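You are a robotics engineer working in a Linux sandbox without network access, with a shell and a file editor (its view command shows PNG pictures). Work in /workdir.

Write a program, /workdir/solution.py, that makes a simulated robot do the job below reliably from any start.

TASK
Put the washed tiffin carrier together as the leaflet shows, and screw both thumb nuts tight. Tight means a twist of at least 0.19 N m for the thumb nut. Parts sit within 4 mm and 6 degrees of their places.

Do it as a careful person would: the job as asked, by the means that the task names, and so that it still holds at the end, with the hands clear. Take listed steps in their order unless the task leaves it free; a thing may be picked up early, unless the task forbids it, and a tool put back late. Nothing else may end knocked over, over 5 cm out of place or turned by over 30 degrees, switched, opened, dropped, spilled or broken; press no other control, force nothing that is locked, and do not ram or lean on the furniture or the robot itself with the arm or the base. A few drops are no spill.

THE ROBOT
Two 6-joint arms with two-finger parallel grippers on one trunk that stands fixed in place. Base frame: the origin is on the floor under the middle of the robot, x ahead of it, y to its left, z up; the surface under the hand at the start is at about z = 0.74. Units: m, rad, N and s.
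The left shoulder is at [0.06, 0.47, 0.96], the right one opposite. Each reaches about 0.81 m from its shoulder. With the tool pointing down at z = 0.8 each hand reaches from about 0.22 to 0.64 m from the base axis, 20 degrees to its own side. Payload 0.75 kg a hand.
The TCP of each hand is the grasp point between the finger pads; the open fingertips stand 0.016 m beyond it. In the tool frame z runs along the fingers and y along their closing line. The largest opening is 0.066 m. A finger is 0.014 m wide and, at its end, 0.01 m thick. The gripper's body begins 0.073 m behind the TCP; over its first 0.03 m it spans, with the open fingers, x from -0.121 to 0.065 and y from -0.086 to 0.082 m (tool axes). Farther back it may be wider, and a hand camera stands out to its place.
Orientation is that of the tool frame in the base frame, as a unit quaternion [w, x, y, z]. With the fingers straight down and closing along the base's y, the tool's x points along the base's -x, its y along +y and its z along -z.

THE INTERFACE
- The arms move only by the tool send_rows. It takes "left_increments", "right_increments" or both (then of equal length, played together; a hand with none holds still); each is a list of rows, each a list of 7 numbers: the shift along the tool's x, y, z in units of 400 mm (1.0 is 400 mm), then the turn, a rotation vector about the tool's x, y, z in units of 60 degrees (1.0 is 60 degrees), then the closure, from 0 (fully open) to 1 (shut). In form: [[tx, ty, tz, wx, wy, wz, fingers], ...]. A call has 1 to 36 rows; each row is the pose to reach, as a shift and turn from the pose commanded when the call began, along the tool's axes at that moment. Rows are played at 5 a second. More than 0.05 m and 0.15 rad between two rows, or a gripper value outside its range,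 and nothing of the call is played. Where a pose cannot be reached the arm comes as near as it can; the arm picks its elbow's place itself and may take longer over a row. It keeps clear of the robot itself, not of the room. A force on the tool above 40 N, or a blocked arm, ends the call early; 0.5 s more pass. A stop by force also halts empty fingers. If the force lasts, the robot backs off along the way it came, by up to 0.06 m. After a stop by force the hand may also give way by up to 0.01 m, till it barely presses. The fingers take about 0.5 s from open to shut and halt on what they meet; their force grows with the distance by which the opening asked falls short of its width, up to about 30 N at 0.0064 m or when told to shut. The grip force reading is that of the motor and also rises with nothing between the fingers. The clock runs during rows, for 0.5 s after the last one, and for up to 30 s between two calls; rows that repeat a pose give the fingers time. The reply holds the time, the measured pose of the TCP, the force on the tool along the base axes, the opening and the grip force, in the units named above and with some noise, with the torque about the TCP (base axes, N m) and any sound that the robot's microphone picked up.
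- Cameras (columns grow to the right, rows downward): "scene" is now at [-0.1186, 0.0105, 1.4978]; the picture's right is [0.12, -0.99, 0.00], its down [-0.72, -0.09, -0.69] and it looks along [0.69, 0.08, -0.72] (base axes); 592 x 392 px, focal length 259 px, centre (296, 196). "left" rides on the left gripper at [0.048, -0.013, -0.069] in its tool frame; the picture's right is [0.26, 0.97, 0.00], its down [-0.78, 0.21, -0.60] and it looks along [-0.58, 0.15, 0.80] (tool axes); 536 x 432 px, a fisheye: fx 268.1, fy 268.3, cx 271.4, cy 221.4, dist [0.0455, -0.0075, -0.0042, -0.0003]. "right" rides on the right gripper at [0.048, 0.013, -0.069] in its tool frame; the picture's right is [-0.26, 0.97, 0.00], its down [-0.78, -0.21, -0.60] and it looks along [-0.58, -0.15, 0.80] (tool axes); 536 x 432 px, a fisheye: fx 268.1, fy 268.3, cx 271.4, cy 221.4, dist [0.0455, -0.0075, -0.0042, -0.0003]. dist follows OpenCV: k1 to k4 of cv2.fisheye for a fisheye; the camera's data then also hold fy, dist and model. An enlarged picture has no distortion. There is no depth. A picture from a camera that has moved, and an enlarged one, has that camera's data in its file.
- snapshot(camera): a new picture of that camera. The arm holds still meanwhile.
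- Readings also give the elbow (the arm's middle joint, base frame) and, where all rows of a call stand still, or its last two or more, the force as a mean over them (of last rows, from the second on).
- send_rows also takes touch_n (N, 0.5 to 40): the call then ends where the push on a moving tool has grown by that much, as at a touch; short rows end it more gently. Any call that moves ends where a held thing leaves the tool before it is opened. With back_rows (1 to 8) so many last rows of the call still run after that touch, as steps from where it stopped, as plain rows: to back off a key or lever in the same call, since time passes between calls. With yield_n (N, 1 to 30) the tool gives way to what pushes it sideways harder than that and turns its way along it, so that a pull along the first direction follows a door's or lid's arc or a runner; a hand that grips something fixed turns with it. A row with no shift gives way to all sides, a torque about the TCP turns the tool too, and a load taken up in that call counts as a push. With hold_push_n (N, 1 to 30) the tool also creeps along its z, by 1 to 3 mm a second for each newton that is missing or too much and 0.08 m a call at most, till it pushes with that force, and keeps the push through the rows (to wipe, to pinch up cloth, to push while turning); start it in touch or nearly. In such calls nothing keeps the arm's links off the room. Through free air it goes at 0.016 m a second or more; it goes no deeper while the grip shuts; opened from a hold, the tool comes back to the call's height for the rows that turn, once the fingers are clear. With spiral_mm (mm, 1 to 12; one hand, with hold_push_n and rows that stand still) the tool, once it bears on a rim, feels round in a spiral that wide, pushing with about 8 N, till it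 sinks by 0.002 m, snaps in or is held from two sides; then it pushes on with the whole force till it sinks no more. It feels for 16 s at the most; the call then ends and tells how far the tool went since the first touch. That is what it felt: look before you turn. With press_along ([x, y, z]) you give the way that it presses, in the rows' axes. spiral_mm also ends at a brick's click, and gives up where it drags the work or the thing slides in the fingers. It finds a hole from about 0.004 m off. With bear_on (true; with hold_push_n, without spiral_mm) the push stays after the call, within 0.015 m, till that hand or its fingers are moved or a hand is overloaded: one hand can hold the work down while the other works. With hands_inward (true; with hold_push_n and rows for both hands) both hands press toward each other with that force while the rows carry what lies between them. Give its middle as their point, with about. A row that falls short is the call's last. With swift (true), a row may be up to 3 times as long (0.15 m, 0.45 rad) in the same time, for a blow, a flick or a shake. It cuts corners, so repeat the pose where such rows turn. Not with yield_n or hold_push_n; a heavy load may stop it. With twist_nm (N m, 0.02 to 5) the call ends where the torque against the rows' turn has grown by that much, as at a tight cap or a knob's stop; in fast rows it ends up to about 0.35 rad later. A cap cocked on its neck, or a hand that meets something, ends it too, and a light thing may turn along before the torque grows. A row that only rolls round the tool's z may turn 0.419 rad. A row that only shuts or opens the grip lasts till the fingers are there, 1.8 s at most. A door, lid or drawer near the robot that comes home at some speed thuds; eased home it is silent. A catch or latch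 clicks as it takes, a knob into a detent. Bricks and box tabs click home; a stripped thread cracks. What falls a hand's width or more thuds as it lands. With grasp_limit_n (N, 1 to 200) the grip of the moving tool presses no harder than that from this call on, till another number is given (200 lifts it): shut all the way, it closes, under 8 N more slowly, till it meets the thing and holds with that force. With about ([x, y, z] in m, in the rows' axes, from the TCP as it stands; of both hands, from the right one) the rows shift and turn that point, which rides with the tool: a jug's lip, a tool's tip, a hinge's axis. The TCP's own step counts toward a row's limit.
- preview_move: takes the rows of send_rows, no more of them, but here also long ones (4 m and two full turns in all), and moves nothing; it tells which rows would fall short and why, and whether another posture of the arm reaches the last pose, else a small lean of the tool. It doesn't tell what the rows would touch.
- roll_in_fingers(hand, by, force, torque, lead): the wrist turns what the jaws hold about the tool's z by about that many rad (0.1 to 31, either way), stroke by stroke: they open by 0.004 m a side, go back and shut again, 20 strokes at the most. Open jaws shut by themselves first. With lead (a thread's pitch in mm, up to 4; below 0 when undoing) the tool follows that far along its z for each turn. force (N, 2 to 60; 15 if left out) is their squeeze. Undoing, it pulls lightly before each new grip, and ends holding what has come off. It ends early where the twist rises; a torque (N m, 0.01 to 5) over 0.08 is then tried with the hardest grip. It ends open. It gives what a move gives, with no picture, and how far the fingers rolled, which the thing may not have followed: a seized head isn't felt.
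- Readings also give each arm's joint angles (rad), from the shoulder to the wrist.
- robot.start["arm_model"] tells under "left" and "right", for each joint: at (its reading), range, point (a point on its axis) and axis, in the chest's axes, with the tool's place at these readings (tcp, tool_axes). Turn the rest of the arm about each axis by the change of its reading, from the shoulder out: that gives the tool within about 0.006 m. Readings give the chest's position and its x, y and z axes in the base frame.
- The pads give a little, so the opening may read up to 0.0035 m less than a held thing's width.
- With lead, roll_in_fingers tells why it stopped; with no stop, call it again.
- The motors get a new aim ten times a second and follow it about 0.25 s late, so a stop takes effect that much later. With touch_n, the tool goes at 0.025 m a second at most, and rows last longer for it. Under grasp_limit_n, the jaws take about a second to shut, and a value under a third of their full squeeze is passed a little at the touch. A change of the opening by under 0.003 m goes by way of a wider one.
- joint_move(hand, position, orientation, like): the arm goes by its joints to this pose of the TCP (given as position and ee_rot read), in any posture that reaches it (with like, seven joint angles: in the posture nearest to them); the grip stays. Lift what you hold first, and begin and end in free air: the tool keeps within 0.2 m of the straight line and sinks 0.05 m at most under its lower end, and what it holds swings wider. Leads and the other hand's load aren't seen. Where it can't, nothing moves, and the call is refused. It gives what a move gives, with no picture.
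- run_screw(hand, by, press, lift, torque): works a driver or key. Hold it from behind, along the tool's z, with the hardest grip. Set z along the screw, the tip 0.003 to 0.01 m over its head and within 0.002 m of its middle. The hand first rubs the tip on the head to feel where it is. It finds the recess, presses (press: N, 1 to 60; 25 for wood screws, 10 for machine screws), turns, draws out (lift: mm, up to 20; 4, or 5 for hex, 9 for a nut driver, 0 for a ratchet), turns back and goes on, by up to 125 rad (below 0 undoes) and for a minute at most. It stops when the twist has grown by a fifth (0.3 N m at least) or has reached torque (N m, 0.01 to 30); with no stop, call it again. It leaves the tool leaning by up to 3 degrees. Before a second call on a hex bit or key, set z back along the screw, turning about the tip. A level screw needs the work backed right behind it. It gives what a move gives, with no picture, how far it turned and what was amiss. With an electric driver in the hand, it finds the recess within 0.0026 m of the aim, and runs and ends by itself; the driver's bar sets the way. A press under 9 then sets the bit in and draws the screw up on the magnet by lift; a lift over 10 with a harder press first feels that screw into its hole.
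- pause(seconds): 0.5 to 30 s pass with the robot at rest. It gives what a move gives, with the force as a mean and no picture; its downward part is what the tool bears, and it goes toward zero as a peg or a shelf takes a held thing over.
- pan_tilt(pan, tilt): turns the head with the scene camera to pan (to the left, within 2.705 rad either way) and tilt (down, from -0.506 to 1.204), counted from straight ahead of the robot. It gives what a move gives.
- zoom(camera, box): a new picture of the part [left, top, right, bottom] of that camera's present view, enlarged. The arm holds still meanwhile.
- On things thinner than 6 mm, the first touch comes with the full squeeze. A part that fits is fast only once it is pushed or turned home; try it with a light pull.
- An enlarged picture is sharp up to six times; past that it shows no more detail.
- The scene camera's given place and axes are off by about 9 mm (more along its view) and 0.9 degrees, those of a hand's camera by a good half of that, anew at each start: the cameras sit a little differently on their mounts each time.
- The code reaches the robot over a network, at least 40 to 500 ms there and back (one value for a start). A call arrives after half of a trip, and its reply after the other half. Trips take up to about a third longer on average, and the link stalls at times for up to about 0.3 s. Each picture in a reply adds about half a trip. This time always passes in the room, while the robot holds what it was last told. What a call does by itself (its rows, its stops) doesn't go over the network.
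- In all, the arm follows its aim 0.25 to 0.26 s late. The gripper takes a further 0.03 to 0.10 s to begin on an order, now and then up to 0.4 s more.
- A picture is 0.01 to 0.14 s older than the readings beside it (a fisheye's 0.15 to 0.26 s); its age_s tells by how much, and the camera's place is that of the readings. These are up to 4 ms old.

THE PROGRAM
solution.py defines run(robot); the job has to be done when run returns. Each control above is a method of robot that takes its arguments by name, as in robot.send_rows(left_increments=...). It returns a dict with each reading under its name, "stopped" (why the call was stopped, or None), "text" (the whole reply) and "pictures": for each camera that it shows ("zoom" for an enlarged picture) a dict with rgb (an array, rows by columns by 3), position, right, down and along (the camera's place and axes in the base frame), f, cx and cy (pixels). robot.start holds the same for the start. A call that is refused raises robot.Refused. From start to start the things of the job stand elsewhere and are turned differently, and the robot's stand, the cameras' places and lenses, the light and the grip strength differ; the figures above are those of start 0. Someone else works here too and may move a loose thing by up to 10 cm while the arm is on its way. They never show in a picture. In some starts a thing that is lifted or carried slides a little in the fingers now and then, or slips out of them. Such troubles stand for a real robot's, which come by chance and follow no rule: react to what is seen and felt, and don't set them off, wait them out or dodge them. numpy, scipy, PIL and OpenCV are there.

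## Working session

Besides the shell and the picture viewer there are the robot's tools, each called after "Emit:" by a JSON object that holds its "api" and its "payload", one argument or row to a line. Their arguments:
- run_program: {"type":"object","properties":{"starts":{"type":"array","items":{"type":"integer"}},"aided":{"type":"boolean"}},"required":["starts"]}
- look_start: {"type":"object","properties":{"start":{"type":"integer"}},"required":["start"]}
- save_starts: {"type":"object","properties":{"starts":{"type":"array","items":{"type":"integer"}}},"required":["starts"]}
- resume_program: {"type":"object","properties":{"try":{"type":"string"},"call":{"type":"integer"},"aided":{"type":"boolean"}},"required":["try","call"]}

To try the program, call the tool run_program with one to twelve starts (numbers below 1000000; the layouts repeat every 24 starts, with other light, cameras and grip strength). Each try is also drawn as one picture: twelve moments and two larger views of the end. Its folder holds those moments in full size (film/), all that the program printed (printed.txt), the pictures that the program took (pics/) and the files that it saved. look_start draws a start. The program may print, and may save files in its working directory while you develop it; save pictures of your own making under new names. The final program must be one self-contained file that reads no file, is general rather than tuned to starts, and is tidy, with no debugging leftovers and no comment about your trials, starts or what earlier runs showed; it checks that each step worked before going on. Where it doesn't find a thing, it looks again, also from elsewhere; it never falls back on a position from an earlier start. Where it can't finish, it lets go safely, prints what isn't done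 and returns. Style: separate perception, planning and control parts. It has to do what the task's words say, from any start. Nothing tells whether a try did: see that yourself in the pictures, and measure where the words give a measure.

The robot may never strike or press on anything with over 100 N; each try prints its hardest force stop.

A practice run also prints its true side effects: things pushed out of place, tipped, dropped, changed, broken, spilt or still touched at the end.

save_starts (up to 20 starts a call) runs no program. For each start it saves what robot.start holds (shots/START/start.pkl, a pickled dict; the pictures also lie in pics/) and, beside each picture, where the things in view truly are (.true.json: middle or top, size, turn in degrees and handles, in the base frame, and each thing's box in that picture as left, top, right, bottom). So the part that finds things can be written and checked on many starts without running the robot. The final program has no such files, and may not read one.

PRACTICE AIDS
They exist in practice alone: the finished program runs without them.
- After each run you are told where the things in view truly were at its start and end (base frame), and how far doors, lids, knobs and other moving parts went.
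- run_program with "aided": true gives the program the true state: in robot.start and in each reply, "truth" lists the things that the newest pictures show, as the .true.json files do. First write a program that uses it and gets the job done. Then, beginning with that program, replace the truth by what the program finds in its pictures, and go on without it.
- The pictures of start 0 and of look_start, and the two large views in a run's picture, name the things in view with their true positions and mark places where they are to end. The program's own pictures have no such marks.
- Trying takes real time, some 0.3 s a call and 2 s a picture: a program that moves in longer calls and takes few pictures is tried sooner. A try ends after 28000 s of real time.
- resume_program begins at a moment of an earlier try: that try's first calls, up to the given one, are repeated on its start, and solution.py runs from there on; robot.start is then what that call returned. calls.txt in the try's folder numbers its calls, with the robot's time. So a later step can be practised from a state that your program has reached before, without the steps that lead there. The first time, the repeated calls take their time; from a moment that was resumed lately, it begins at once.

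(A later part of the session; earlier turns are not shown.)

```bash
cd /workdir; cat dev/p5_arm.py dev/p6_scene.py
```

```text
from p3_parts import *  #DEV
from p4_linkage import *  #DEV

# ======================================================================================
# Control 1: one arm. It learns from its camera where its tool truly is, and leads its
# soft joints by as much as weight and friction hold them back.
# ======================================================================================


class Trouble(Exception):
    """A step did not work out."""


class Link:
    """The robot's controls, with the newest readings."""

    def __init__(self, robot):
        self.robot, self.readings = robot, dict(robot.start)

    def call(self, control, **arguments):
        try:
            reply = getattr(self.robot, control)(**arguments)
        except self.robot.Refused as refusal:
            raise Trouble(f"{control} was refused: {refusal}")
        self.readings.update(reply)
        self.calls = getattr(self, 'calls', 0) + 1  #DEV
        return reply


class ReadingError:
    """The nudge from the tool's read pose to its true one, as a Gaussian process over the postures."""

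    DEVIATIONS = np.r_[[1.2 * DEG] * 3, [2.5 * DEG] * 3,           # offsets of the joints
                       0.15 * DEG, 0.15 * DEG, 1.5 * DEG,          # their give under weight, per N m
                       0.01, 0.01, 0.004, 0.2 * DEG, 0.2 * DEG, DEG,   # offset of the scene camera's frame
                       [MM] * 3, [0.3 * DEG] * 3]                  # error left in the hand camera's mount
    LOCAL = np.diag(np.r_[[1.2 * MM] * 3, [0.3 * DEG] * 3] ** 2)

    def __init__(self, linkage):
        self.linkage = linkage
        self.postures, self.rows, self.errors, self.noises = [], [], [], []
        self.load = 0.0
        self.weights = np.zeros(len(self.DEVIATIONS))

    def features(self, q):
        jacobian, tool = self.linkage.jacobian(q), self.linkage.tool(q)
        rigid = np.tile(np.eye(6), q.shape[:-1] + (1, 1))
        rigid[..., :3, 3:] = np.swapaxes(cross(np.eye(3), tool[..., None, :3, 3]), -1, -2)
        own = np.zeros_like(rigid)
        own[..., :3, :3] = own[..., 3:, 3:] = tool[..., :3, :3]
        give = (jacobian * self.linkage.weight(q, self.load)[..., None, :])[..., [1, 2, 4]]
        return np.concatenate([jacobian, give, rigid, own], -1) * self.DEVIATIONS

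    def _local(self, postures):
        return np.kron(np.exp(-np.linalg.norm(postures[:, None] - self.postures, axis=-1) / 0.6), self.LOCAL)

    def learn(self, q, error, noise):
        self.postures.append(q), self.rows.extend(self.features(q)), self.errors.extend(error), self.noises.append(noise)
        rows = np.array(self.rows)
        self._inverse = np.linalg.inv(rows @ rows.T + self._local(np.array(self.postures)) + block_diag(*self.noises))
        self._pulls = self._inverse @ self.errors
        self.weights = rows.T @ self._pulls

    def at(self, q):
        """The expected nudge for each of the postures."""
        nudge = self.features(q) @ self.weights
        if self.postures:
            apart = np.linalg.norm(q[..., None, :] - np.array(self.postures), axis=-1)
            nudge += np.exp(-apart / 0.6) @ self._pulls.reshape(-1, 6) @ self.LOCAL
        return nudge

    def covariance(self, q):
        rows = self.features(q)
        prior = rows @ rows.T + self.LOCAL
        if not self.postures:
            return prior
        between = rows @ np.array(self.rows).T + self._local(q[None])
        return prior - between @ self._inverse @ between.T


class Arm:
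    SAG = np.array([0, 2.9, 3.0, 11, 10, 0]) * 1e-3                # rad per N m of weight
    FRICTION = np.array([5.2, 3.0, 3.0, 2.5, 2.2, 4.8]) * 1e-3     # rad
    LOAD_FRICTION = np.array([0, 1.4, 1.6, 2.5, 0, 0]) * 1e-3      # rad per N m of weight

    def __init__(self, link, name):
        self.link, self.name, self.side = link, name, 1 if name == "left" else -1
        self.linkage = Linkage(link.readings["arm_model"][name], link.readings["chest position"])
        self.error = ReadingError(self.linkage)
        self.given_mount = self.mount = inverse(self.reading) @ View(link.readings["pictures"][name]).given
        self.command, self.closure = None, 0.0      # the command is None while it is not known
        self.held, self.in_hand = None, None

    @property
    def reading(self):
        w, x, y, z = self.link.readings[self.name + "_ee_rot"]
        return pose(self.link.readings[self.name + "_position"], Rotation.from_quat([x, y, z, w]).as_matrix())

    @property
    def opening(self):
        return max(0.0, self.link.readings[self.name + "_gripper_width"])

    @property
    def twist(self):
        """The torque that works against a roll of the tool, with the wrist's own friction."""
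        return -float(self.reading[:3, 2] @ self.link.readings[self.name + "_wrist_torque"])

    @property
    def joints(self):
        return self.linkage.joints(self.reading)

    @property
    def pose(self):
        return self.pose_at(self.joints)

    def pose_at(self, q):
        """Where the tool truly is at these joint readings."""
        return nudged(self.linkage.tool(q), self.error.at(q))

    def joints_for(self, goal):
        """The joint readings at which the tool truly is at the goal."""
        q = self.linkage.joints(goal)
        for _ in range(2):
            q = self.linkage.joints(nudged(goal, -self.error.at(q)))
        return q

    def hand(self, opening=None):
        return hand_shape(round((self.opening if opening is None else opening) / MM), self.side)

    def solids(self, q=None, opening=None):
        """The hand, the forearm and the upper arm in the present posture, or in any number of others."""
        q = np.atleast_2d(self.joints if q is None else q)
        elbow, wrist, _, axes = self.linkage.chain(q)
        links = [pose(elbow, axes_from(axes[:, 1], unit(end - elbow))) for end in (wrist, self.linkage.shoulder)]
        return [Node(place, self.hand(opening)) for place in self.pose_at(q)] + [Node(place, LINK) for place in np.concatenate(links)]

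    def fix_command(self):
        """Makes the commanded pose known exactly, by commanding outright the one that holds the arm where it is."""
        q = self.joints
        self.command = self.linkage.tool(q + self.SAG * self.linkage.weight(q, self.error.load))
        x, y, z, w = Rotation.from_matrix(self.command[:3, :3]).as_quat().tolist()
        self.link.call("joint_move", hand=self.name, position=self.command[:3, 3].tolist(), orientation=[w, x, y, z],
                       like=list(self.link.readings[self.name + "_joint angles"]))

    def play(self, commands, closures=None, **options):
        """Sends the poses as rows, with the present closure unless one is given for each."""
        closures = np.full(len(commands), self.closure) if closures is None else np.array(closures, float)
        for chunk in np.array_split(np.arange(len(commands)), 1 + (len(commands) - 1) // 36):
            relative = inverse(self.command) @ commands[chunk]
            rows = np.c_[relative[:, :3, 3] / 0.4, rotvec(relative) / (60 * DEG), closures[chunk]]
            reply = self.link.call("send_rows", **{self.name + "_increments": rows.tolist()}, **options)
            self.command, self.closure = commands[chunk[-1]], closures[chunk[-1]]
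            if self.held:
                self.held.pose = self.pose @ self.in_hand
            if reply["stopped"]:
                self.command = None
                raise Trouble(f"the {self.name} arm was stopped: {reply['stopped']}")

    def follow(self, path, speed=0.16, relax=True):
        """Runs from the present posture through the postures of the path, and eases in at its end."""
        path = np.r_[self.joints[None], path]
        path = resampled(path, np.abs(np.diff(path, axis=0)).max(1) / 0.02)
        tools = self.linkage.tool(path)
        steps = difference(tools[1:], tools[:-1])
        lengths = np.maximum(np.linalg.norm(steps[:, :3], axis=1) / (0.2 * speed), np.linalg.norm(steps[:, 3:], axis=1) / 0.11)
        rows = resampled(path, lengths, ease=True)[1:]
        moves = np.diff(np.r_[path[:1], rows], axis=0)
        sliding = np.sign(moves) * (np.abs(rows - path[0]).max(0) > 0.0008)
        if relax:
            rows, sliding = np.r_[rows, rows[-1:], rows[-1:]], np.r_[sliding, sliding[-1:], np.zeros((1, 6))]
        weight = self.linkage.weight(rows, self.error.load)
        self.play(self.linkage.tool(rows + self.SAG * weight + sliding * (self.FRICTION + self.LOAD_FRICTION * np.abs(weight))))

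    def straight(self, start, goal):
        """The postures along a straight line between two poses."""
        step = difference(goal, start)
        count = int(max(norm(step[:3]) / 0.01, norm(step[3:]) / 0.1)) + 1
        return self.joints_for(nudged(start, np.outer(np.arange(1, count + 1) / count, step)))

    def move(self, *goals, speed=0.06, relax=True):
        path = np.concatenate([self.straight(*leg) for leg in zip((self.pose,) + goals, goals)])
        if self.linkage.room(path).min() < 0:
            raise Trouble(f"the {self.name} arm cannot reach that far")
        self.follow(path, speed, relax)

    def grip(self, opening, **options):
        self.closure = float(np.clip(1 - opening / WIDEST, 0, 1))
        self.play(np.array([self.command] * 2), **options)

    def hold(self, part):
        """Notes that the hand now carries the part, or nothing."""
        self.error.load = part.kind.mass if part else 0.0
        self.held, self.in_hand = part, part and inverse(self.pose) @ part.pose


def resampled(path, lengths, ease=False):
    """Points along a path whose legs have these lengths, at most one unit apart."""
    along = np.r_[0, np.cumsum(lengths + 1e-9)]
    if ease:
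        count = int(along[-1]) + 4
        pace = np.minimum(1, np.minimum(0.45 * np.arange(1, count + 1), 0.3 * np.arange(count, 0, -1) - 0.15))
        marks = np.r_[0, np.cumsum(pace)] / pace.sum() * along[-1]
    else:
        marks = np.union1d(along, np.arange(along[-1]))
    return np.stack([np.interp(marks, along, values) for values in path.T], 1)
from p3_parts import *  #DEV
from contextlib import contextmanager
from itertools import permutations

# ======================================================================================
# Perception 3: what lies where. The scene camera, set level by the board, gives the frame
# in which everything is placed.
# ======================================================================================


class Part(Node):
    """One part of the carrier; its pose is None until it has been found."""

    def __init__(self, kind):
        super().__init__(None, kind.shape)
        self.kind, self.name, self.colour = kind, kind.name, None
        self.seat, self.seated = None, False        # its place in the frame's axes, and whether it is there
        self.turns, self.twist = 0, 0.0             # of a nut: how far it has been run down, and how tight it is

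    def belief(self, shift, turn):
        """As spread; a round part keeps its turn about its own axis, which no picture shows."""
        spin = np.r_[0, 0, 0, self.pose[:3, 2]] * self.kind.round / (0.1 * DEG)
        return spread(shift, turn) + np.outer(spin, spin)


class Scene:
    def __init__(self):
        self.trunk = Node(pose(), trunk_shape())
        self.board, self.leaflet = Node(None, board_shape()), Node(None, leaflet_shape())
        self.frame, self.lid, self.handle = Part(FRAME), Part(LID), Part(HANDLE)
        self.tins, self.nuts = [Part(TIN) for _ in range(3)], [Part(NUT) for _ in range(2)]
        self.parts = [*self.tins, self.lid, self.frame, self.handle, *self.nuts]

    def solids(self, *left_out):
        return [node for node in (self.trunk, self.leaflet, *self.parts) if node.pose is not None and node not in left_out]

    def board_margin(self, points):
        """How far inside the board's rim the points lie."""
        return (BOARD_SIZE[:2] / 2 - np.abs(apply(inverse(self.board.pose), points)[..., :2])).min(-1)

    def level(self, points, margin=0.0):
        """The height of the board or the table under the points."""
        return TABLE_TOP + BOARD_SIZE[2] * (self.board_margin(points) > -margin)

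    def set_order(self, tins):
        """Gives each part its seat, with the tins in this order from the bottom up."""
        self.tins = tins
        for layer, part in enumerate([*tins, self.lid]):
            part.seat = pose(EZ * (BASE_TOP + layer * TIN_PITCH))
        self.handle.seat = shifted(self.lid.seat, EZ * 10 * MM)

    def sequence(self):
        return [*self.tins, self.lid, self.handle, *self.nuts]

    @contextmanager
    def foreseen(self, station, part):
        """For a while sets the scene as it will be at the part's turn, with the frame at the station."""
        present, sequence = {other: other.pose for other in self.parts}, self.sequence()
        self.frame.pose = station
        for earlier in sequence[:sequence.index(part)]:
            if earlier.kind is not NUT:
                earlier.pose = station @ earlier.seat
        try:
            yield
        finally:
            for other, place in present.items():
                other.pose = place

    def work_area(self):
        reach = BOARD_SIZE[:2] / 2 + 0.11
        return np.maximum(self.board.pose[:2, 3] - reach, (TRUNK_FRONT, -1)), self.board.pose[:2, 3] + reach

    def follow_frame(self):
        """Puts the seated parts where the frame now stands."""
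        for part in self.parts:
            if part.seated:
                part.pose = self.frame.pose @ part.seat

    def on_rim(self, part):
        """Whether the part may be propped on the board's rim."""
        margins = self.board_margin(apply(part.pose, part.shape.skin))
        return margins.min() < 4 * MM and margins.max() > -4 * MM and self.board_margin(part.pose[:3, 3]) < 0.015

    def resting_belief(self, part, shift=0.02):
        rise, tilt = (5 * MM, 0.5 * BOARD_SIZE[2] / part.shape.radius) if self.on_rim(part) else (1 * MM, 0)
        return part.belief((shift, shift, rise), np.array([1, 1, 20]) * DEG + tilt)

    def off_seat(self, part):
        """How far the part is from its seat, in the frame's axes, apart from turns that leave it the same."""
        off = inverse(self.frame.pose @ part.seat) @ part.pose
        return off[:3, 3], max(tilt_of(off), 0 if part.kind.round else abs(wrap(yaw_of(off), np.pi)))

    def overlaps(self, part):
        """Whether the part, as placed, would run through something else."""
        middle = apply(part.pose, part.shape.skin.mean(0))
        return any(clearance(part, other) < -3 * MM or
                   (isinstance(other, Part) and norm((other.pose[:3, 3] - middle)[:2]) < 0.6 * other.shape.radius
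                    and other.kind in (TIN, LID, NUT))
                   for other in self.solids(part))


def seat_play(part):
    """How firmly a seated part keeps its place in the frame."""
    return spread(mm(0.4, 0.4, 2) if part.kind is NUT else 1.2 * MM, np.array([1.5, 1.5, 1]) * DEG)


def clearance(a, b):
    """The gap between two things, or some lower bound of it if they are far apart."""
    far = norm(a.pose[:3, 3] - b.pose[:3, 3]) - a.shape.radius - b.shape.radius
    return far if far > 0.03 else a.shape.distance(apply(inverse(a.pose) @ b.pose, b.shape.skin))


SLACK = 2       # pixels by which an edge may be off in a coarse search


def spots_between(low, high, step):
    counts = np.ceil((np.array(high) - low) / step).astype(int)
    x, y = (low[k] + (np.arange(counts[k]) + 0.5) / counts[k] * (high[k] - low[k]) for k in (0, 1))
    return grid(x, y, 0, 0, 0, 0)[:, :3]


def sweep(view, shape, stances, spots, cell, slack):
    """Slides the shape's outline round each spot in each stance; returns (score, stance, spot), the best first."""
    found, middle = [], shape.skin.mean(0)
    for spot in spots:
        if not view.busy(spot, 0.55 * cell + shape.radius, slack):
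            continue
        offsets = grid(*[span(0.55 * cell, slack / view.scale(spot))] * 2, 0, 0, 0, 0)[:, :3]
        centre = spot + EZ * middle[2]
        shifts = view.project(centre + offsets) - view.project(centre)
        for stance in stances:
            thing = Node(shifted(stance, spot), shape)
            outline = Outline(view, thing, (), gap=view.scale(spot) * min(shape.radius / 8, 0.02), margin=-60)
            if len(outline) > 12:
                scores = outline.slid(shifts, slack)
                found.append((scores.max(), stance, spot + offsets[scores.argmax()]))
    return sorted(found, key=lambda entry: -entry[0])


def support(views, thing, screens):
    """The share of the thing's outlines that the pictures bear out, and how much of them there is to see."""
    outlines = [Outline(view, thing, screens) for view in views]
    seen = sum(len(outline) for outline in outlines)
    return sum(outline.support() * len(outline) for outline in outlines) / max(seen, 1), seen


def in_sight(view, thing, screens):
    """Whether most of what the thing would show lies in the picture and is not hidden."""
    return len(Outline(view, thing, screens)) > 0.7 * len(Outline(view, thing, (), margin=-1000))


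def best_fit(views, thing, starts, belief, screens, reaches=(8, 4, 2)):
    """Fits the thing from each of the starts, with the belief that belief(thing) gives; it stays where it fits best."""
    fits = []
    for start in starts:
        thing.pose = start
        adjust(views, [thing], {thing: belief(thing)}, screens, reaches)
        fits.append((support(views, thing, screens)[0], thing.pose))
    thing.pose = max(fits, key=lambda entry: entry[0])[1]


def nut_attitudes(scene, view, nut):
    """The poses in which a nut may lie and still show in the same place."""
    middle = EZ * 10 * MM
    stances, pixel = NUT.stances(45 * DEG), view.project(apply(nut.pose, middle))
    heights = stances[:, 2] @ np.r_[middle, 1] + scene.level(nut.pose[:3, 3])
    if scene.on_rim(nut):
        leans = grid((20 * DEG, 65 * DEG), 0, np.arange(8) * 45 * DEG, 0, 0, 0)[:, :3]
        stances = np.r_[stances, pose(rotation=rot(leans * EZ) @ rot(leans * EX))]
        heights = np.r_[heights, np.full(len(leans), TABLE_TOP + 18 * MM)]
    return [pose(view.on_level(pixel, height) - stance[:3, :3] @ middle, stance[:3, :3]) for stance, height in zip(stances, heights)]


def plain_attitude(place):
    """A nut's pose, set quite upright if it nearly is, and otherwise spun so that its x axis is level."""
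    axis = place[:3, 2]
    rotation = np.eye(3) if tilt_of(place) < 11 * DEG else axes_from(cross(axis, unit(cross(EZ, axis))), axis)
    return pose(place[:3, 3] + NUT_MIDDLE * (axis - rotation[:, 2]), rotation)


def settle(scene, views, part, screens):
    """Fits a part that is known within a centimetre or so; returns how well it fits."""
    scale = min(view.scale(part.pose[:3, 3]) for view in views)
    if part.kind in (TIN, FRAME):
        adjust(views, [part], {part: spread((0.01, 0.01, 1e-4), 1e-3)}, screens, reaches=(8 * MM * scale, 3 * MM * scale))
        best_step(views, [part], part, grid(span(2 * MM, 2 * MM), span(2 * MM, 2 * MM), 0, 0, 0, span(90 * DEG, DEG)), 2, screens)
    turns = span(9 * DEG, 1.5 * DEG) if part.kind is HANDLE else 0
    best_step(views, [part], part, grid(span(9 * MM, 1.5 * MM), span(9 * MM, 1.5 * MM), 0, 0, 0, turns), 2, screens)
    starts = nut_attitudes(scene, views[0], part) if part.kind is NUT and scale > 1500 else [part.pose]
    best_fit(views, part, starts, scene.resting_belief, screens, (max(5, 2.5 * MM * scale), 3, 2))
    fit, seen = support(views, part, screens)
    if part.kind is NUT:
        part.pose = plain_attitude(part.pose)
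    return fit * min(1.0, seen / (0.6 * support(views, part, ())[1] + 1))


def likely_places(scene, view, kind, area, screens, count):
    """Up to count poses, the best first, in which the picture may show a part of this kind."""
    cell = min(0.1, 0.25 * (view.eye[2] - TABLE_TOP))
    spots = spots_between(*area, cell)
    spots[:, 2] = scene.level(spots)
    stances = kind.stances(12 * DEG if kind is HANDLE else 45 * DEG if kind is NUT else np.pi)
    found, tried, fits = sweep(view, kind.mark, stances, spots, cell, SLACK), [], []
    for score, stance, spot in found:
        if score < max(0.3, 0.5 * found[0][0]) or len(fits) == count:
            break
        if any(norm(spot - other) < 0.02 and (kind is NUT or abs(tilt - tilt_of(stance)) < 0.1) for other, tilt in tried):
            continue
        tried.append((spot, tilt_of(stance)))
        part = Part(kind)
        part.pose = shifted(stance, view.on_level(view.project(spot), scene.level(spot)))
        if not scene.overlaps(part):
            fits.append((settle(scene, [view], part, screens), part.pose))
    print('   likely', kind.name, [(round(f, 2), round(tilt_of(p) / DEG)) for f, p in fits])  #DEV
    return [place for fit, place in sorted(fits, key=lambda entry: -entry[0]) if fit > 0.4]


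def rough_board(view):
    """The board's pose, from where the colour that prevails in front of the robot is densest."""
    step, top = 0.01, TABLE_TOP + BOARD_SIZE[2]
    points = np.stack([*np.mgrid[0.05:0.95:step, -0.7:0.7:step], np.full((90, 140), top)], -1)
    tints = chroma(view.colours(view.project(points)))
    central = tints[(np.abs(points[..., :2] - (0.45, -0.04)) < (0.1, 0.2)).all(-1)]
    alike = np.abs(tints - np.median(central.real) - 1j * np.median(central.imag)) < 0.1
    density = cv2.blur(alike.astype(np.float32), tuple(int(n) for n in BOARD_SIZE[1::-1] / step))
    return pose(points[density > 0.99 * density.max()].mean(0))


def wall_colour(view, tin, screens):
    """The colour of the tin's outside."""
    facing = np.arctan2(*(view.eye - tin.pose[:3, 3])[1::-1])
    points = np.array([tin.pose[:3, 3] + 61 * MM * heading(facing + turn) + EZ * height
                       for turn in span(1.1, 0.05) for height in mm(12, 30, 35, 40)])
    return np.median(view.colours(view.project(points[~hidden_by(screens, view.eye, points)])), axis=0)


def chroma(colours):
    """Colours as complex numbers: the angle is the hue and the length the saturation."""
    return colours @ np.exp(2j * np.pi / 3 * np.arange(3)) / (colours.max(-1) + 5)


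def hue_gap(part, other):
    return 0.0 if part.colour is None else abs(np.angle(chroma(part.colour) / chroma(other.colour)))


def stacking_order(view, leaflet, tins):
    """The tins from the bottom up, by which colour is drawn right above which on the leaflet."""
    low_left, low_right, _, high_left = apply(leaflet.pose, LEAFLET_FACE)
    up, across = np.mgrid[0.02:0.98:300j, 0.02:0.98:420j][..., None]
    colours = view.colours(view.project(low_left + up * (high_left - low_left) + across * (low_right - low_left)))
    white_balance = 200 / np.median(colours, axis=(0, 1))
    drawn, real = chroma(colours * white_balance), chroma(np.array([tin.colour for tin in tins]) * white_balance)
    misses = np.abs(np.angle(drawn[..., None] / real))
    vivid = (np.abs(drawn) > 0.17) & (misses.min(-1) < 35 * DEG)
    patches = [cv2.erode((vivid & (misses.argmin(-1) == k)).astype(np.uint8), np.ones((2, 5))) for k in range(len(tins))]
    above = lambda low, high: sum(int((patches[low][:-rise] & patches[high][rise:]).sum()) for rise in range(2, 10))
    votes = {order: min(above(*pair) for pair in zip(order, order[1:])) for order in permutations(range(len(tins)))}
    best, second = sorted(votes, key=votes.get, reverse=True)[:2]
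    print('votes', votes[best], votes[second])  #DEV
    return [tins[k] for k in best] if votes[best] > 2 * votes[second] + 20 else None
```

```bash
cd /workdir; cat dev/p7_eyes.py dev/p3_parts.py
```

```text
from p5_arm import *  #DEV
from p6_scene import *  #DEV

# ======================================================================================
# Perception 4: taking pictures, and keeping the scene and the arms' true places up to date.
# ======================================================================================

import devtools as DEV  #DEV
GOOD_FIT = 0.58         # the least support of a part that is there


class Eyes:
    def __init__(self, link, scene, arms):
        self.link, self.scene, self.arms = link, scene, arms
        self.whole = None

    def _with_arms(self, view, *left_out):
        view.screens = view.screens + [node for arm in self.arms if arm not in left_out for node in arm.solids()]
        return view

    def _snapshot(self, name, camera=None):
        return View(self.link.call("snapshot", camera=name)["pictures"][name], camera, name)

    def face_table(self, pan):
        self.link.call("pan_tilt", pan=pan, tilt=0.85)
        self.whole = self._snapshot("scene")

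    def _zoom(self, camera, box):
        return self.link.call("zoom", camera=camera, box=[float(edge) for edge in box])["pictures"]["zoom"]

    def close_up(self, things, wide=None):
        """An enlarged picture of the things, from the head or from the hand that took the wide picture."""
        wide = wide or self.whole
        pixels = wide.project(np.concatenate([apply(thing.pose, thing.shape.skin) for thing in things]))
        half = wide.size / 2 * np.clip(((np.ptp(pixels, axis=0) * 1.1 + 14) / wide.size).max(), 1 / 6 if wide is self.whole else 1 / 3, 1)
        middle = np.clip((pixels.min(0) + pixels.max(0)) / 2, half, wide.size - half)
        view = View(self._zoom(wide.name, np.r_[middle - half, middle + half]), wide.camera)
        view.screens = wide.screens
        return self._with_arms(view) if wide is self.whole else view

    def overview(self):
        """Two enlarged pictures side by side, which together show the table."""
        width, height = self.whole.size / 3
        bottom = np.clip(self.whole.project((TRUNK_FRONT, 0, TRUNK_TOP))[1] + 4, height, 3 * height)
        boxes = [np.array([left, bottom - height, left + width, bottom]) for left in (0.5 * width, 1.5 * width)]
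        tiles = [self._zoom("scene", box) for box in boxes]
        gains = [self.whole.rgb[top:low, left:right].mean((0, 1)) / tile["rgb"].mean((0, 1))
                 for tile, (left, top, right, low) in zip(tiles, np.round(boxes).astype(int))]
        joined = np.hstack([tile["rgb"] * gain for tile, gain in zip(tiles, gains)])
        return self._with_arms(View(dict(tiles[0], rgb=joined), self.whole.camera))

    def find_furniture(self, overview):
        """Finds the board and the leaflet, and sets the scene camera level by the board."""
        board, leaflet, camera, trunk = self.scene.board, self.scene.leaflet, self.whole.camera, self.scene.trunk
        board.pose = rough_board(self.whole)
        best_step([self.whole], [board], board, grid(*[span(0.03, 0.005)] * 2, 0, 0, 0, span(12 * DEG, DEG)), 2, [trunk])
        adjust([overview], [board], {board: spread((0.05, 0.05, 1e-4), (1e-4, 1e-4, 0.1)), camera: spread(0.009, DEG)},
               [trunk], reaches=(12, 8, 5, 3, 2))
        spots = spots_between((0.6, -0.5), (1.0, 0.5), 0.1) + EZ * TABLE_TOP
        stances = about_z(span(12 * DEG, 3 * DEG))
        leaflet.pose = shifted(*sweep(self.whole, leaflet.shape, stances, spots, 0.1, 2)[0][1:])
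        adjust([self.whole], [leaflet], {leaflet: spread((0.05, 0.05, MM), (0.003, 0.003, 0.1))}, reaches=(5, 3, 2))
        return min(support([overview], board, [trunk])[0], support([self.whole], leaflet, [])[0])

    def search(self, view, parts, area):
        """Looks for the parts in one picture, and checks each likely place in a close-up."""
        scene, wide = self.scene, view if view.name else None
        for part in parts:
            part.pose = None
        for screen in scene.solids() + view.screens:
            view.blank(screen, SLACK)
        for kind in dict.fromkeys(part.kind for part in parts):
            wanted, found = [part for part in parts if part.kind is kind], Part(kind)
            for found.pose in likely_places(scene, view, kind, area, scene.solids(), len(wanted) + 3):
                if not wanted or scene.overlaps(found):
                    continue
                near = self.close_up([found], wide)
                fit = settle(scene, [near], found, scene.solids())
                print(f'  {kind.name} sweep 0.00 fit {fit:.2f}', found.pose[:3, 3].round(3), round(tilt_of(found.pose) / DEG))  #DEV
                DEV.show(near, [found], scene.solids(), 'found')  #DEV
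                if fit > GOOD_FIT:
                    found.colour = wall_colour(near, found, scene.solids()) if kind is TIN else None
                    part = min(wanted, key=lambda part: hue_gap(part, found))
                    part.pose, part.colour = found.pose, found.colour
                    wanted.remove(part)
                    view.blank(part, SLACK)

    def hand_view(self, arm):
        """A picture from the hand, with its camera placed as the arm believes."""
        view = self._snapshot(arm.name, Node(arm.pose @ arm.mount))
        own_hand = hand_shape(round(arm.opening / MM), arm.side, camera=False)
        view.screens.append(Rider(view.camera, inverse(arm.mount), own_hand))
        return self._with_arms(view, arm)

    def examine(self, arm, part):
        """Places a part as the hand before it sees it, seeking round about if need be; tells whether it was found."""
        spot = part.pose[:2, 3]
        found = self.observe([arm], [part])[0] > GOOD_FIT
        if part.kind is NUT:
            near = self.close_up([part], self.hand_view(arm))
            fit = settle(self.scene, [near], part, self.scene.solids(part))
            DEV.log('nut', '%.2f' % fit, part.pose[:3, 3].round(3), part.pose[:3, 2].round(2)); DEV.truth('nut', near=part.pose); DEV.show(near, [part], [], 'nut')  #DEV
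            found = fit > GOOD_FIT
        if not found:
            self.search(self.hand_view(arm), [part], (spot - 0.13, spot + 0.13))
        return part.pose is not None

    def find_stack(self, overview):
        """Follows the frame, with the parts that sit in it, to where it now stands."""
        scene = self.scene
        top = [part for part in [*scene.tins, scene.handle] if part.seated][-1]
        stack = [scene.frame] + [part for part in scene.parts if part.seated]
        for reach in (0.01, 0.13):
            spot = scene.frame.pose[:3, 3]
            stances = nudged(pose(EZ * top.seat[2, 3], scene.frame.pose[:3, :3]), grid(0, 0, 0, 0, 0, span(6 * reach, 6 * DEG)))
            spots = spots_between(spot[:2] - reach, spot[:2] + reach, 0.1) + EZ * spot[2]
            for _, stance, spot in sweep(overview, top.shape, stances, spots, min(0.1, 2 * reach), SLACK)[:1]:
                scene.frame.pose = pose(spot, stance[:3, :3])
            scene.follow_frame()
            near, ties = self.close_up(stack), {part: Rider(scene.frame, part.seat, part.shape) for part in stack[1:]}
            adjust([near], stack, {scene.frame: scene.resting_belief(scene.frame), **{part: seat_play(part) for part in ties}},
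                   scene.solids(), (12, 6, 3, 2), ties)
            fit = support([near], top, scene.solids())[0]
            DEV.show(near, stack, [], 'stack'); DEV.log('stack at', scene.frame.pose[:3, 3].round(3), '%.2f' % fit)  #DEV
            scene.follow_frame()
            if fit > GOOD_FIT:
                return
        raise Trouble("the frame with its tins was not found")

    def find_mount(self, arm):
        """Finds where the hand's camera sits, from how it sees the fingers."""
        view = self._snapshot(arm.name, Node(arm.given_mount))
        fingers = Node(pose(), finger_edges(round(arm.opening / MM, 1)))
        best_step([view], [fingers], view.camera, grid(span(0.012, 0.002), span(0.012, 0.002), span(0.015, 0.003), 0, 0, 0), 3)
        adjust([view], [fingers], {view.camera: spread(0.005, 0.5 * DEG)}, reaches=(6, 3, 2), before={view.camera: arm.given_mount})
        arm.mount = view.camera.pose
        DEV.show(view, [fingers], [], 'mount')  #DEV
        DEV.log('mount', arm.name, DEV.fmt(difference(arm.mount, arm.given_mount)), support([view], fingers, [])[0])  #DEV
        return support([view], fingers, [])[0]

    def observe(self, arms, focus=(), head=False):
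        """Fits the hands' cameras and the parts in focus to new pictures, and teaches the arms where they are.

        The parts in focus are left placed just as the first hand sees them. Returns how well each of them fits.
        """
        scene, carried = self.scene, [arm.held for arm in self.arms if arm.held]
        views = [self.hand_view(arm) for arm in arms] + ([self.close_up(focus)] if head else [])
        standing = [scene.board] + scene.solids(scene.trunk, *carried)
        before = {node: node.pose for node in standing + carried + [view.camera for view in views]}
        beliefs = {node: spread(mm(2, 2, 1), np.array([0.4, 0.4, 1]) * DEG) for node in standing}
        beliefs.update({part: scene.resting_belief(part, 5 * MM) for part in [scene.frame, *focus] if part in standing})
        for part in scene.parts:
            if part.seated:
                before[part], beliefs[part] = Rider(scene.frame, part.seat, part.shape), seat_play(part)
        for arm, view in zip(arms, views):
            to_camera = lever(view.eye - arm.pose[:3, 3])
            covariance = to_camera @ (2 * arm.error.covariance(arm.joints)) @ to_camera.T
            view.screens += [Rider(view.camera, inverse(arm.mount) @ arm.in_hand, arm.held.shape)] if arm.held else []
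            likeliest_step([view], standing, view.camera, covariance, [scene.trunk])
            view.screens = view.screens[:len(view.screens) - bool(arm.held)]
            beliefs[view.camera] = np.linalg.inv(covariance)
        for part in carried:
            beliefs[part] = part.belief(4 * MM, 5 * DEG)
            likeliest_step(views, [part], part, np.linalg.inv(beliefs[part]), scene.solids(part))
            best_fit(views, part, [before[part], part.pose], beliefs.get, scene.solids(part))
        covariances = adjust(views, standing + carried, beliefs, [scene.trunk], (6, 3, 2), before)
        fits = [support(views, part, scene.solids(part))[0] for part in focus]
        for view in views: DEV.show(view, standing + carried, [scene.trunk], 'obs')  #DEV
        for arm, view in zip(arms, views):
            seen = [support([view], node, scene.solids(node)) for node in standing]
            borne_out = sum(fit * count for fit, count in seen)
            tool = view.camera.pose @ inverse(arm.mount)
            DEV.log('obs', arm.name, 'surprise', DEV.fmt(difference(tool, arm.pose)), 'fit %.2f of %d' % (borne_out / (1 + sum(c for _, c in seen)), sum(c for _, c in seen)), np.round(fits, 2))  #DEV
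            if borne_out > 0.45 * sum(count for _, count in seen) + 20:
                to_tool = lever(tool[:3, 3] - view.eye)
                noise = to_tool @ covariances[view.camera] @ to_tool.T + np.linalg.inv(spread(0.5 * MM, 0.15 * DEG))
                arm.error.learn(arm.joints, difference(tool, arm.reading), noise)
        as_seen = arms[0].pose @ arms[0].mount @ inverse(views[0].camera.pose) if not carried else pose()
        seen = [part for part, fit in zip(focus, fits) if fit > GOOD_FIT]
        seen += [scene.frame] * any(part.seated for part in seen)
        for node in sorted(standing, key=lambda node: isinstance(before[node], Rider)):
            expected = before[node]
            node.pose = as_seen @ node.pose if node in seen else expected.pose if isinstance(expected, Rider) else expected
        for arm in self.arms:
            arm.hold(arm.held)
        return fits
from p2_vision import *  #DEV

# ======================================================================================
# Perception 2: the shapes of the carrier's parts, of the furniture and of the hands.
# A part's frame lies in the middle of its underside, with x through its two holes.
# ======================================================================================

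ROD_X, ROD_TOP, BASE_TOP = 74.1 * MM, 181 * MM, 5 * MM
RIM_TOP, LUG_LOW, TIN_PITCH = 54.3 * MM, 40 * MM, 50 * MM
LID_TOP, KNOB_TOP = 9 * MM, 32 * MM
FOOT_TOP, BAR_Z = 3 * MM, 61.7 * MM
NUT_TOP, NUT_MIDDLE, NUT_RADIUS, NUT_GRIP = 17 * MM, 11.5 * MM, 12.7 * MM, 23 * MM
THREAD_START, THREAD_END, THREAD_PITCH = 175 * MM, 168 * MM, 1 * MM
BOARD_SIZE = np.array([0.36, 0.66, 0.01])
TABLE_TOP, TRUNK_FRONT, TRUNK_TOP = 0.74, 0.15, 0.89
LEAFLET_FACE = np.array([(-0.0965, 0.21, 0.009), (-0.0965, -0.21, 0.009), (0.056, -0.21, 0.265), (0.056, 0.21, 0.265)])
FINGER_TIP, WIDEST = 17 * MM, 66 * MM


def mm(*values):
    return np.array(values, float) * MM


def base_shape():
    shape = Shape()
    shape.circle(EZ * BASE_TOP, 63.9 * MM)
    shape.cylinder((0, 0), 63.4 * MM, 0, 4.7 * MM)
    return shape


def frame_shape():
    shape = base_shape()
    for k in (1, -1):
        rod = EX * k * ROD_X
        shape.path([mm(k * 64, 11, 5), mm(k * 84, 11, 5), mm(k * 84, -11, 5), mm(k * 64, -11, 5)])
        shape.limb(rod + mm(0, 0, 8), rod + mm(0, 0, 164), 2.65 * MM)
        shape.limb(rod + mm(0, 0, 166), rod + mm(0, 0, 180), 3.0 * MM, weight=3)
        shape.circle(rod + EZ * ROD_TOP, 2.3 * MM, weight=2)
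        shape.cylinder(rod[:2], 2.4 * MM, 0, ROD_TOP - 0.5 * MM)
        shape.box(mm(k * 64, -10.6, 0), mm(k * 83.6, 10.6, 4.6))
    return shape


def tin_shape():
    shape = Shape()
    shape.circle(EZ * RIM_TOP, 57.05 * MM, shade=-1)
    shape.circle(EZ * RIM_TOP, 60.85 * MM, shade=1, weight=0.5)
    shape.limb(mm(0, 0, 8), mm(0, 0, 40), 60.25 * MM)
    for z in (19.3, 25.3):
        for k in (1, -1):
            shape.circle(mm(0, 0, z - 1.3 * k), 60.25 * MM, shade=k, weight=0.5, side=EZ)
    shape.cylinder((0, 0), 58.8 * MM, 3 * MM, 53.5 * MM, lid=False)
    for k in (1, -1):
        lug = EX * k * ROD_X + mm(0, 0, 43.9)
        shape.circle(lug, 4.5 * MM, weight=3)
        shape.circle(lug, 9 * MM, weight=3, arc=np.arccos(k) + np.array([-2.4, 2.4]))
        shape.cylinder(lug[:2], 8.6 * MM, LUG_LOW + 2.5 * MM, 43.4 * MM)
    return shape


def lid_shape():
    shape = Shape()
    shape.circle(EZ * LID_TOP, 61 * MM, shade=-1)
    for z in (18, 30.3):
        shape.circle(mm(0, 0, z), 11.85 * MM, shade=CONTOUR, weight=2)
    shape.limb(mm(0, 0, 18), mm(0, 0, 30), 11.85 * MM, shade=1, weight=2)
    shape.cylinder((0, 0), 11.4 * MM, LID_TOP, 30 * MM)
    shape.cylinder((0, 0), 60.5 * MM, 5.5 * MM, LID_TOP - 0.4 * MM)
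    return shape


def handle_shape():
    shape = Shape()
    for k in (1, -1):
        shape.path([mm(k * 38, 13, 3), mm(k * 86, 13, 3), mm(k * 86, -13, 3), mm(k * 38, -13, 3)])
        shape.circle(EX * k * ROD_X + EZ * FOOT_TOP, 4.05 * MM, weight=2)
        shape.path([mm(k * 36.5, 13, 4), mm(k * 36.5, 13, 72), mm(k * 36.5, -13, 72), mm(k * 36.5, -13, 4)], weight=0.6)
        shape.path([mm(k * 34.2, 13, 4), mm(k * 34.2, 13, 72), mm(k * 34.2, -13, 72), mm(k * 34.2, -13, 4)], weight=0.6)
        shape.box(mm(k * 34.5, -12.7, 0), mm(k * 36.2, 12.7, 71.7))
        shape.box(mm(k * 36.2, -12.7, 0), mm(k * 85.7, 12.7, 2.7))
    shape.limb(mm(-33, 0, 0) + EZ * BAR_Z, mm(33, 0, 0) + EZ * BAR_Z, 7.7 * MM, shade=1, weight=2)
    shape.hull([mm(x, 7.3 * np.cos(a), 7.3 * np.sin(a)) + EZ * BAR_Z for x in (34, -34) for a in np.arange(12) * 30 * DEG])
    return shape


def nut_shape():
    shape = Shape(spacing=0.6 * MM, mesh=4 * MM)
    for z in (5.5, 16.7):
        shape.circle(mm(0, 0, z), NUT_RADIUS, shade=CONTOUR)
    shape.limb(mm(0, 0, 6), mm(0, 0, 16), NUT_RADIUS + 0.2 * MM, shade=1)
    shape.circle(EZ * NUT_TOP, 3.3 * MM, shade=1, weight=3)
    shape.circle(mm(0, 0, 0), 3.3 * MM, shade=1)
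    shape.circle(mm(0, 0, 0.2), 7.5 * MM, shade=CONTOUR)
    shape.limb(mm(0, 0, 0.5), mm(0, 0, 5), 7.5 * MM, shade=1)
    shape.cylinder((0, 0), 12.2 * MM, 5.8 * MM, 16.6 * MM)
    shape.cylinder((0, 0), 7.1 * MM, 0.4 * MM, 5.8 * MM)
    return shape


def board_shape():
    """The board's frame lies in the middle of its top."""
    shape = Shape(spacing=3 * MM, mesh=0.1)
    shape.path([BOARD_SIZE * (x, y, 0) / 2 for x, y in ((1, 1), (-1, 1), (-1, -1), (1, -1), (1, 1))])
    shape.box(BOARD_SIZE * (-0.49, -0.49, -1), BOARD_SIZE * (0.49, 0.49, -0.1))
    return shape


def leaflet_shape():
    shape = Shape(spacing=3 * MM, mesh=20 * MM)
    middle = LEAFLET_FACE.mean(0)
    for a, b in zip(LEAFLET_FACE, np.roll(LEAFLET_FACE, 1, 0)):
        shape.line(a, b, side=unit(middle - (a + b) / 2), shade=1)
    inset = LEAFLET_FACE * (1, 0.99, 0.99) + mm(2, 0, 0)
    shape.hull(np.r_[inset, [mm(x, y, 0) for x in (-94, 96) for y in (208, -208)]])
    return shape


def trunk_shape():
    shape = Shape(mesh=20 * MM)
    shape.box((0.08, -0.56, 0.72), (TRUNK_FRONT, 0.56, TRUNK_TOP))
    return shape


class Kind:
    """A sort of part. Its rests are the poses in which it lies still on a level spot at the origin,
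    each with the turn after which it looks the same again (0 if it is round). It is sought by its mark."""

    def __init__(self, name, mass, shape, *rests, mark=None):
        self.name, self.mass, self.shape, self.rests, self.mark = name, mass, shape, rests, mark or shape
        self.round = not rests[0][1]

    def stances(self, step, spin=False):
        """The rests at all the turns that look different; with spin, a round rest is turned too."""
        return np.concatenate([about_z(np.arange(0, (period or (2 * np.pi if spin else step)) - 1e-6, step)) @ rest
                               for rest, period in self.rests])


def on_side(angle, height, shift):
    return pose((0, shift, height), rot(EX * angle))


FRAME = Kind("frame", 0.35, frame_shape(), (pose(), np.pi), mark=base_shape())
TIN = Kind("tin", 0.12, tin_shape(), (pose(), np.pi))
LID = Kind("lid", 0.06, lid_shape(), (pose(), 0))
HANDLE = Kind("handle", 0.06, handle_shape(), (pose(), np.pi), (on_side(90 * DEG, 13 * MM, 30 * MM), 2 * np.pi))
NUT = Kind("nut", 0.01, nut_shape(), (pose(), 0), (on_side(45 * DEG, 5.3 * MM, 8 * MM), 2 * np.pi),
           (on_side(90 * DEG, NUT_RADIUS, 11 * MM), 2 * np.pi))


@lru_cache(None)
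def finger_edges(opening_mm):
    """The fingers' outline as the camera on the same hand sees it."""
    shape = Shape()
    tip_out, tip_in, root_out, root_in = mm(6.35, 2, 17.15), mm(-3.4, -0.1, 17.15), mm(14.4, 19.75, -23), mm(-25.2, 6, -43)
    for k in (1, -1):
        on = lambda p: (p + mm(0, opening_mm / 2, 0)) * (1, k, 1)
        shape.line(on(tip_out), on(0.1 * tip_out + 0.9 * root_out), side=k * EY, shade=1)
        shape.line(on(tip_in), on(root_in), side=-k * EY, shade=1)
        shape.line(on(tip_out * (1, 0, 1)), on(tip_in), side=-k * EY, shade=1)
    return shape


@lru_cache(None)
def hand_shape(opening_mm, side, camera=True):
    """The gripper in the tool frame; side is +1 for the left hand and -1 for the right one."""
    shape = Shape(mesh=12 * MM)
    finger = [(7, -0.5, 18), (-4.5, -0.5, 18), (7, 3, 18), (-4.5, 3, 18), (17, 22, -28), (-20, 22, -28),
              (-31, 4, -55), (-31, 30, -55), (22, 4, -50), (22, 28, -50), (-31, 4, -74), (-31, 30, -74), (18, 30, -74)]
    for k in (1, -1):
        shape.hull([mm(x, k * (y + opening_mm / 2), z) for x, y, z in finger])
    shape.box(mm(-36, -86, -100), mm(26, 86, -73))
    shape.box(mm(-40, -38, -150), mm(34, 38, -100))
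    shape.box(mm(-121, -22, -140), mm(-36, 22, -73))
    shape.box(mm(-26, -34, -225), mm(26, 34, -150))
    if camera:
        shape.box(mm(26, -13 * side - 15, -100), mm(66, -13 * side + 15, -64))
    return shape


def link_shape():
    """The upper arm or the forearm, along z from the elbow."""
    shape = Shape(mesh=25 * MM)
    shape.cylinder((0, 0), 0.042, -0.03, 0.32)
    return shape


LINK = link_shape()
```

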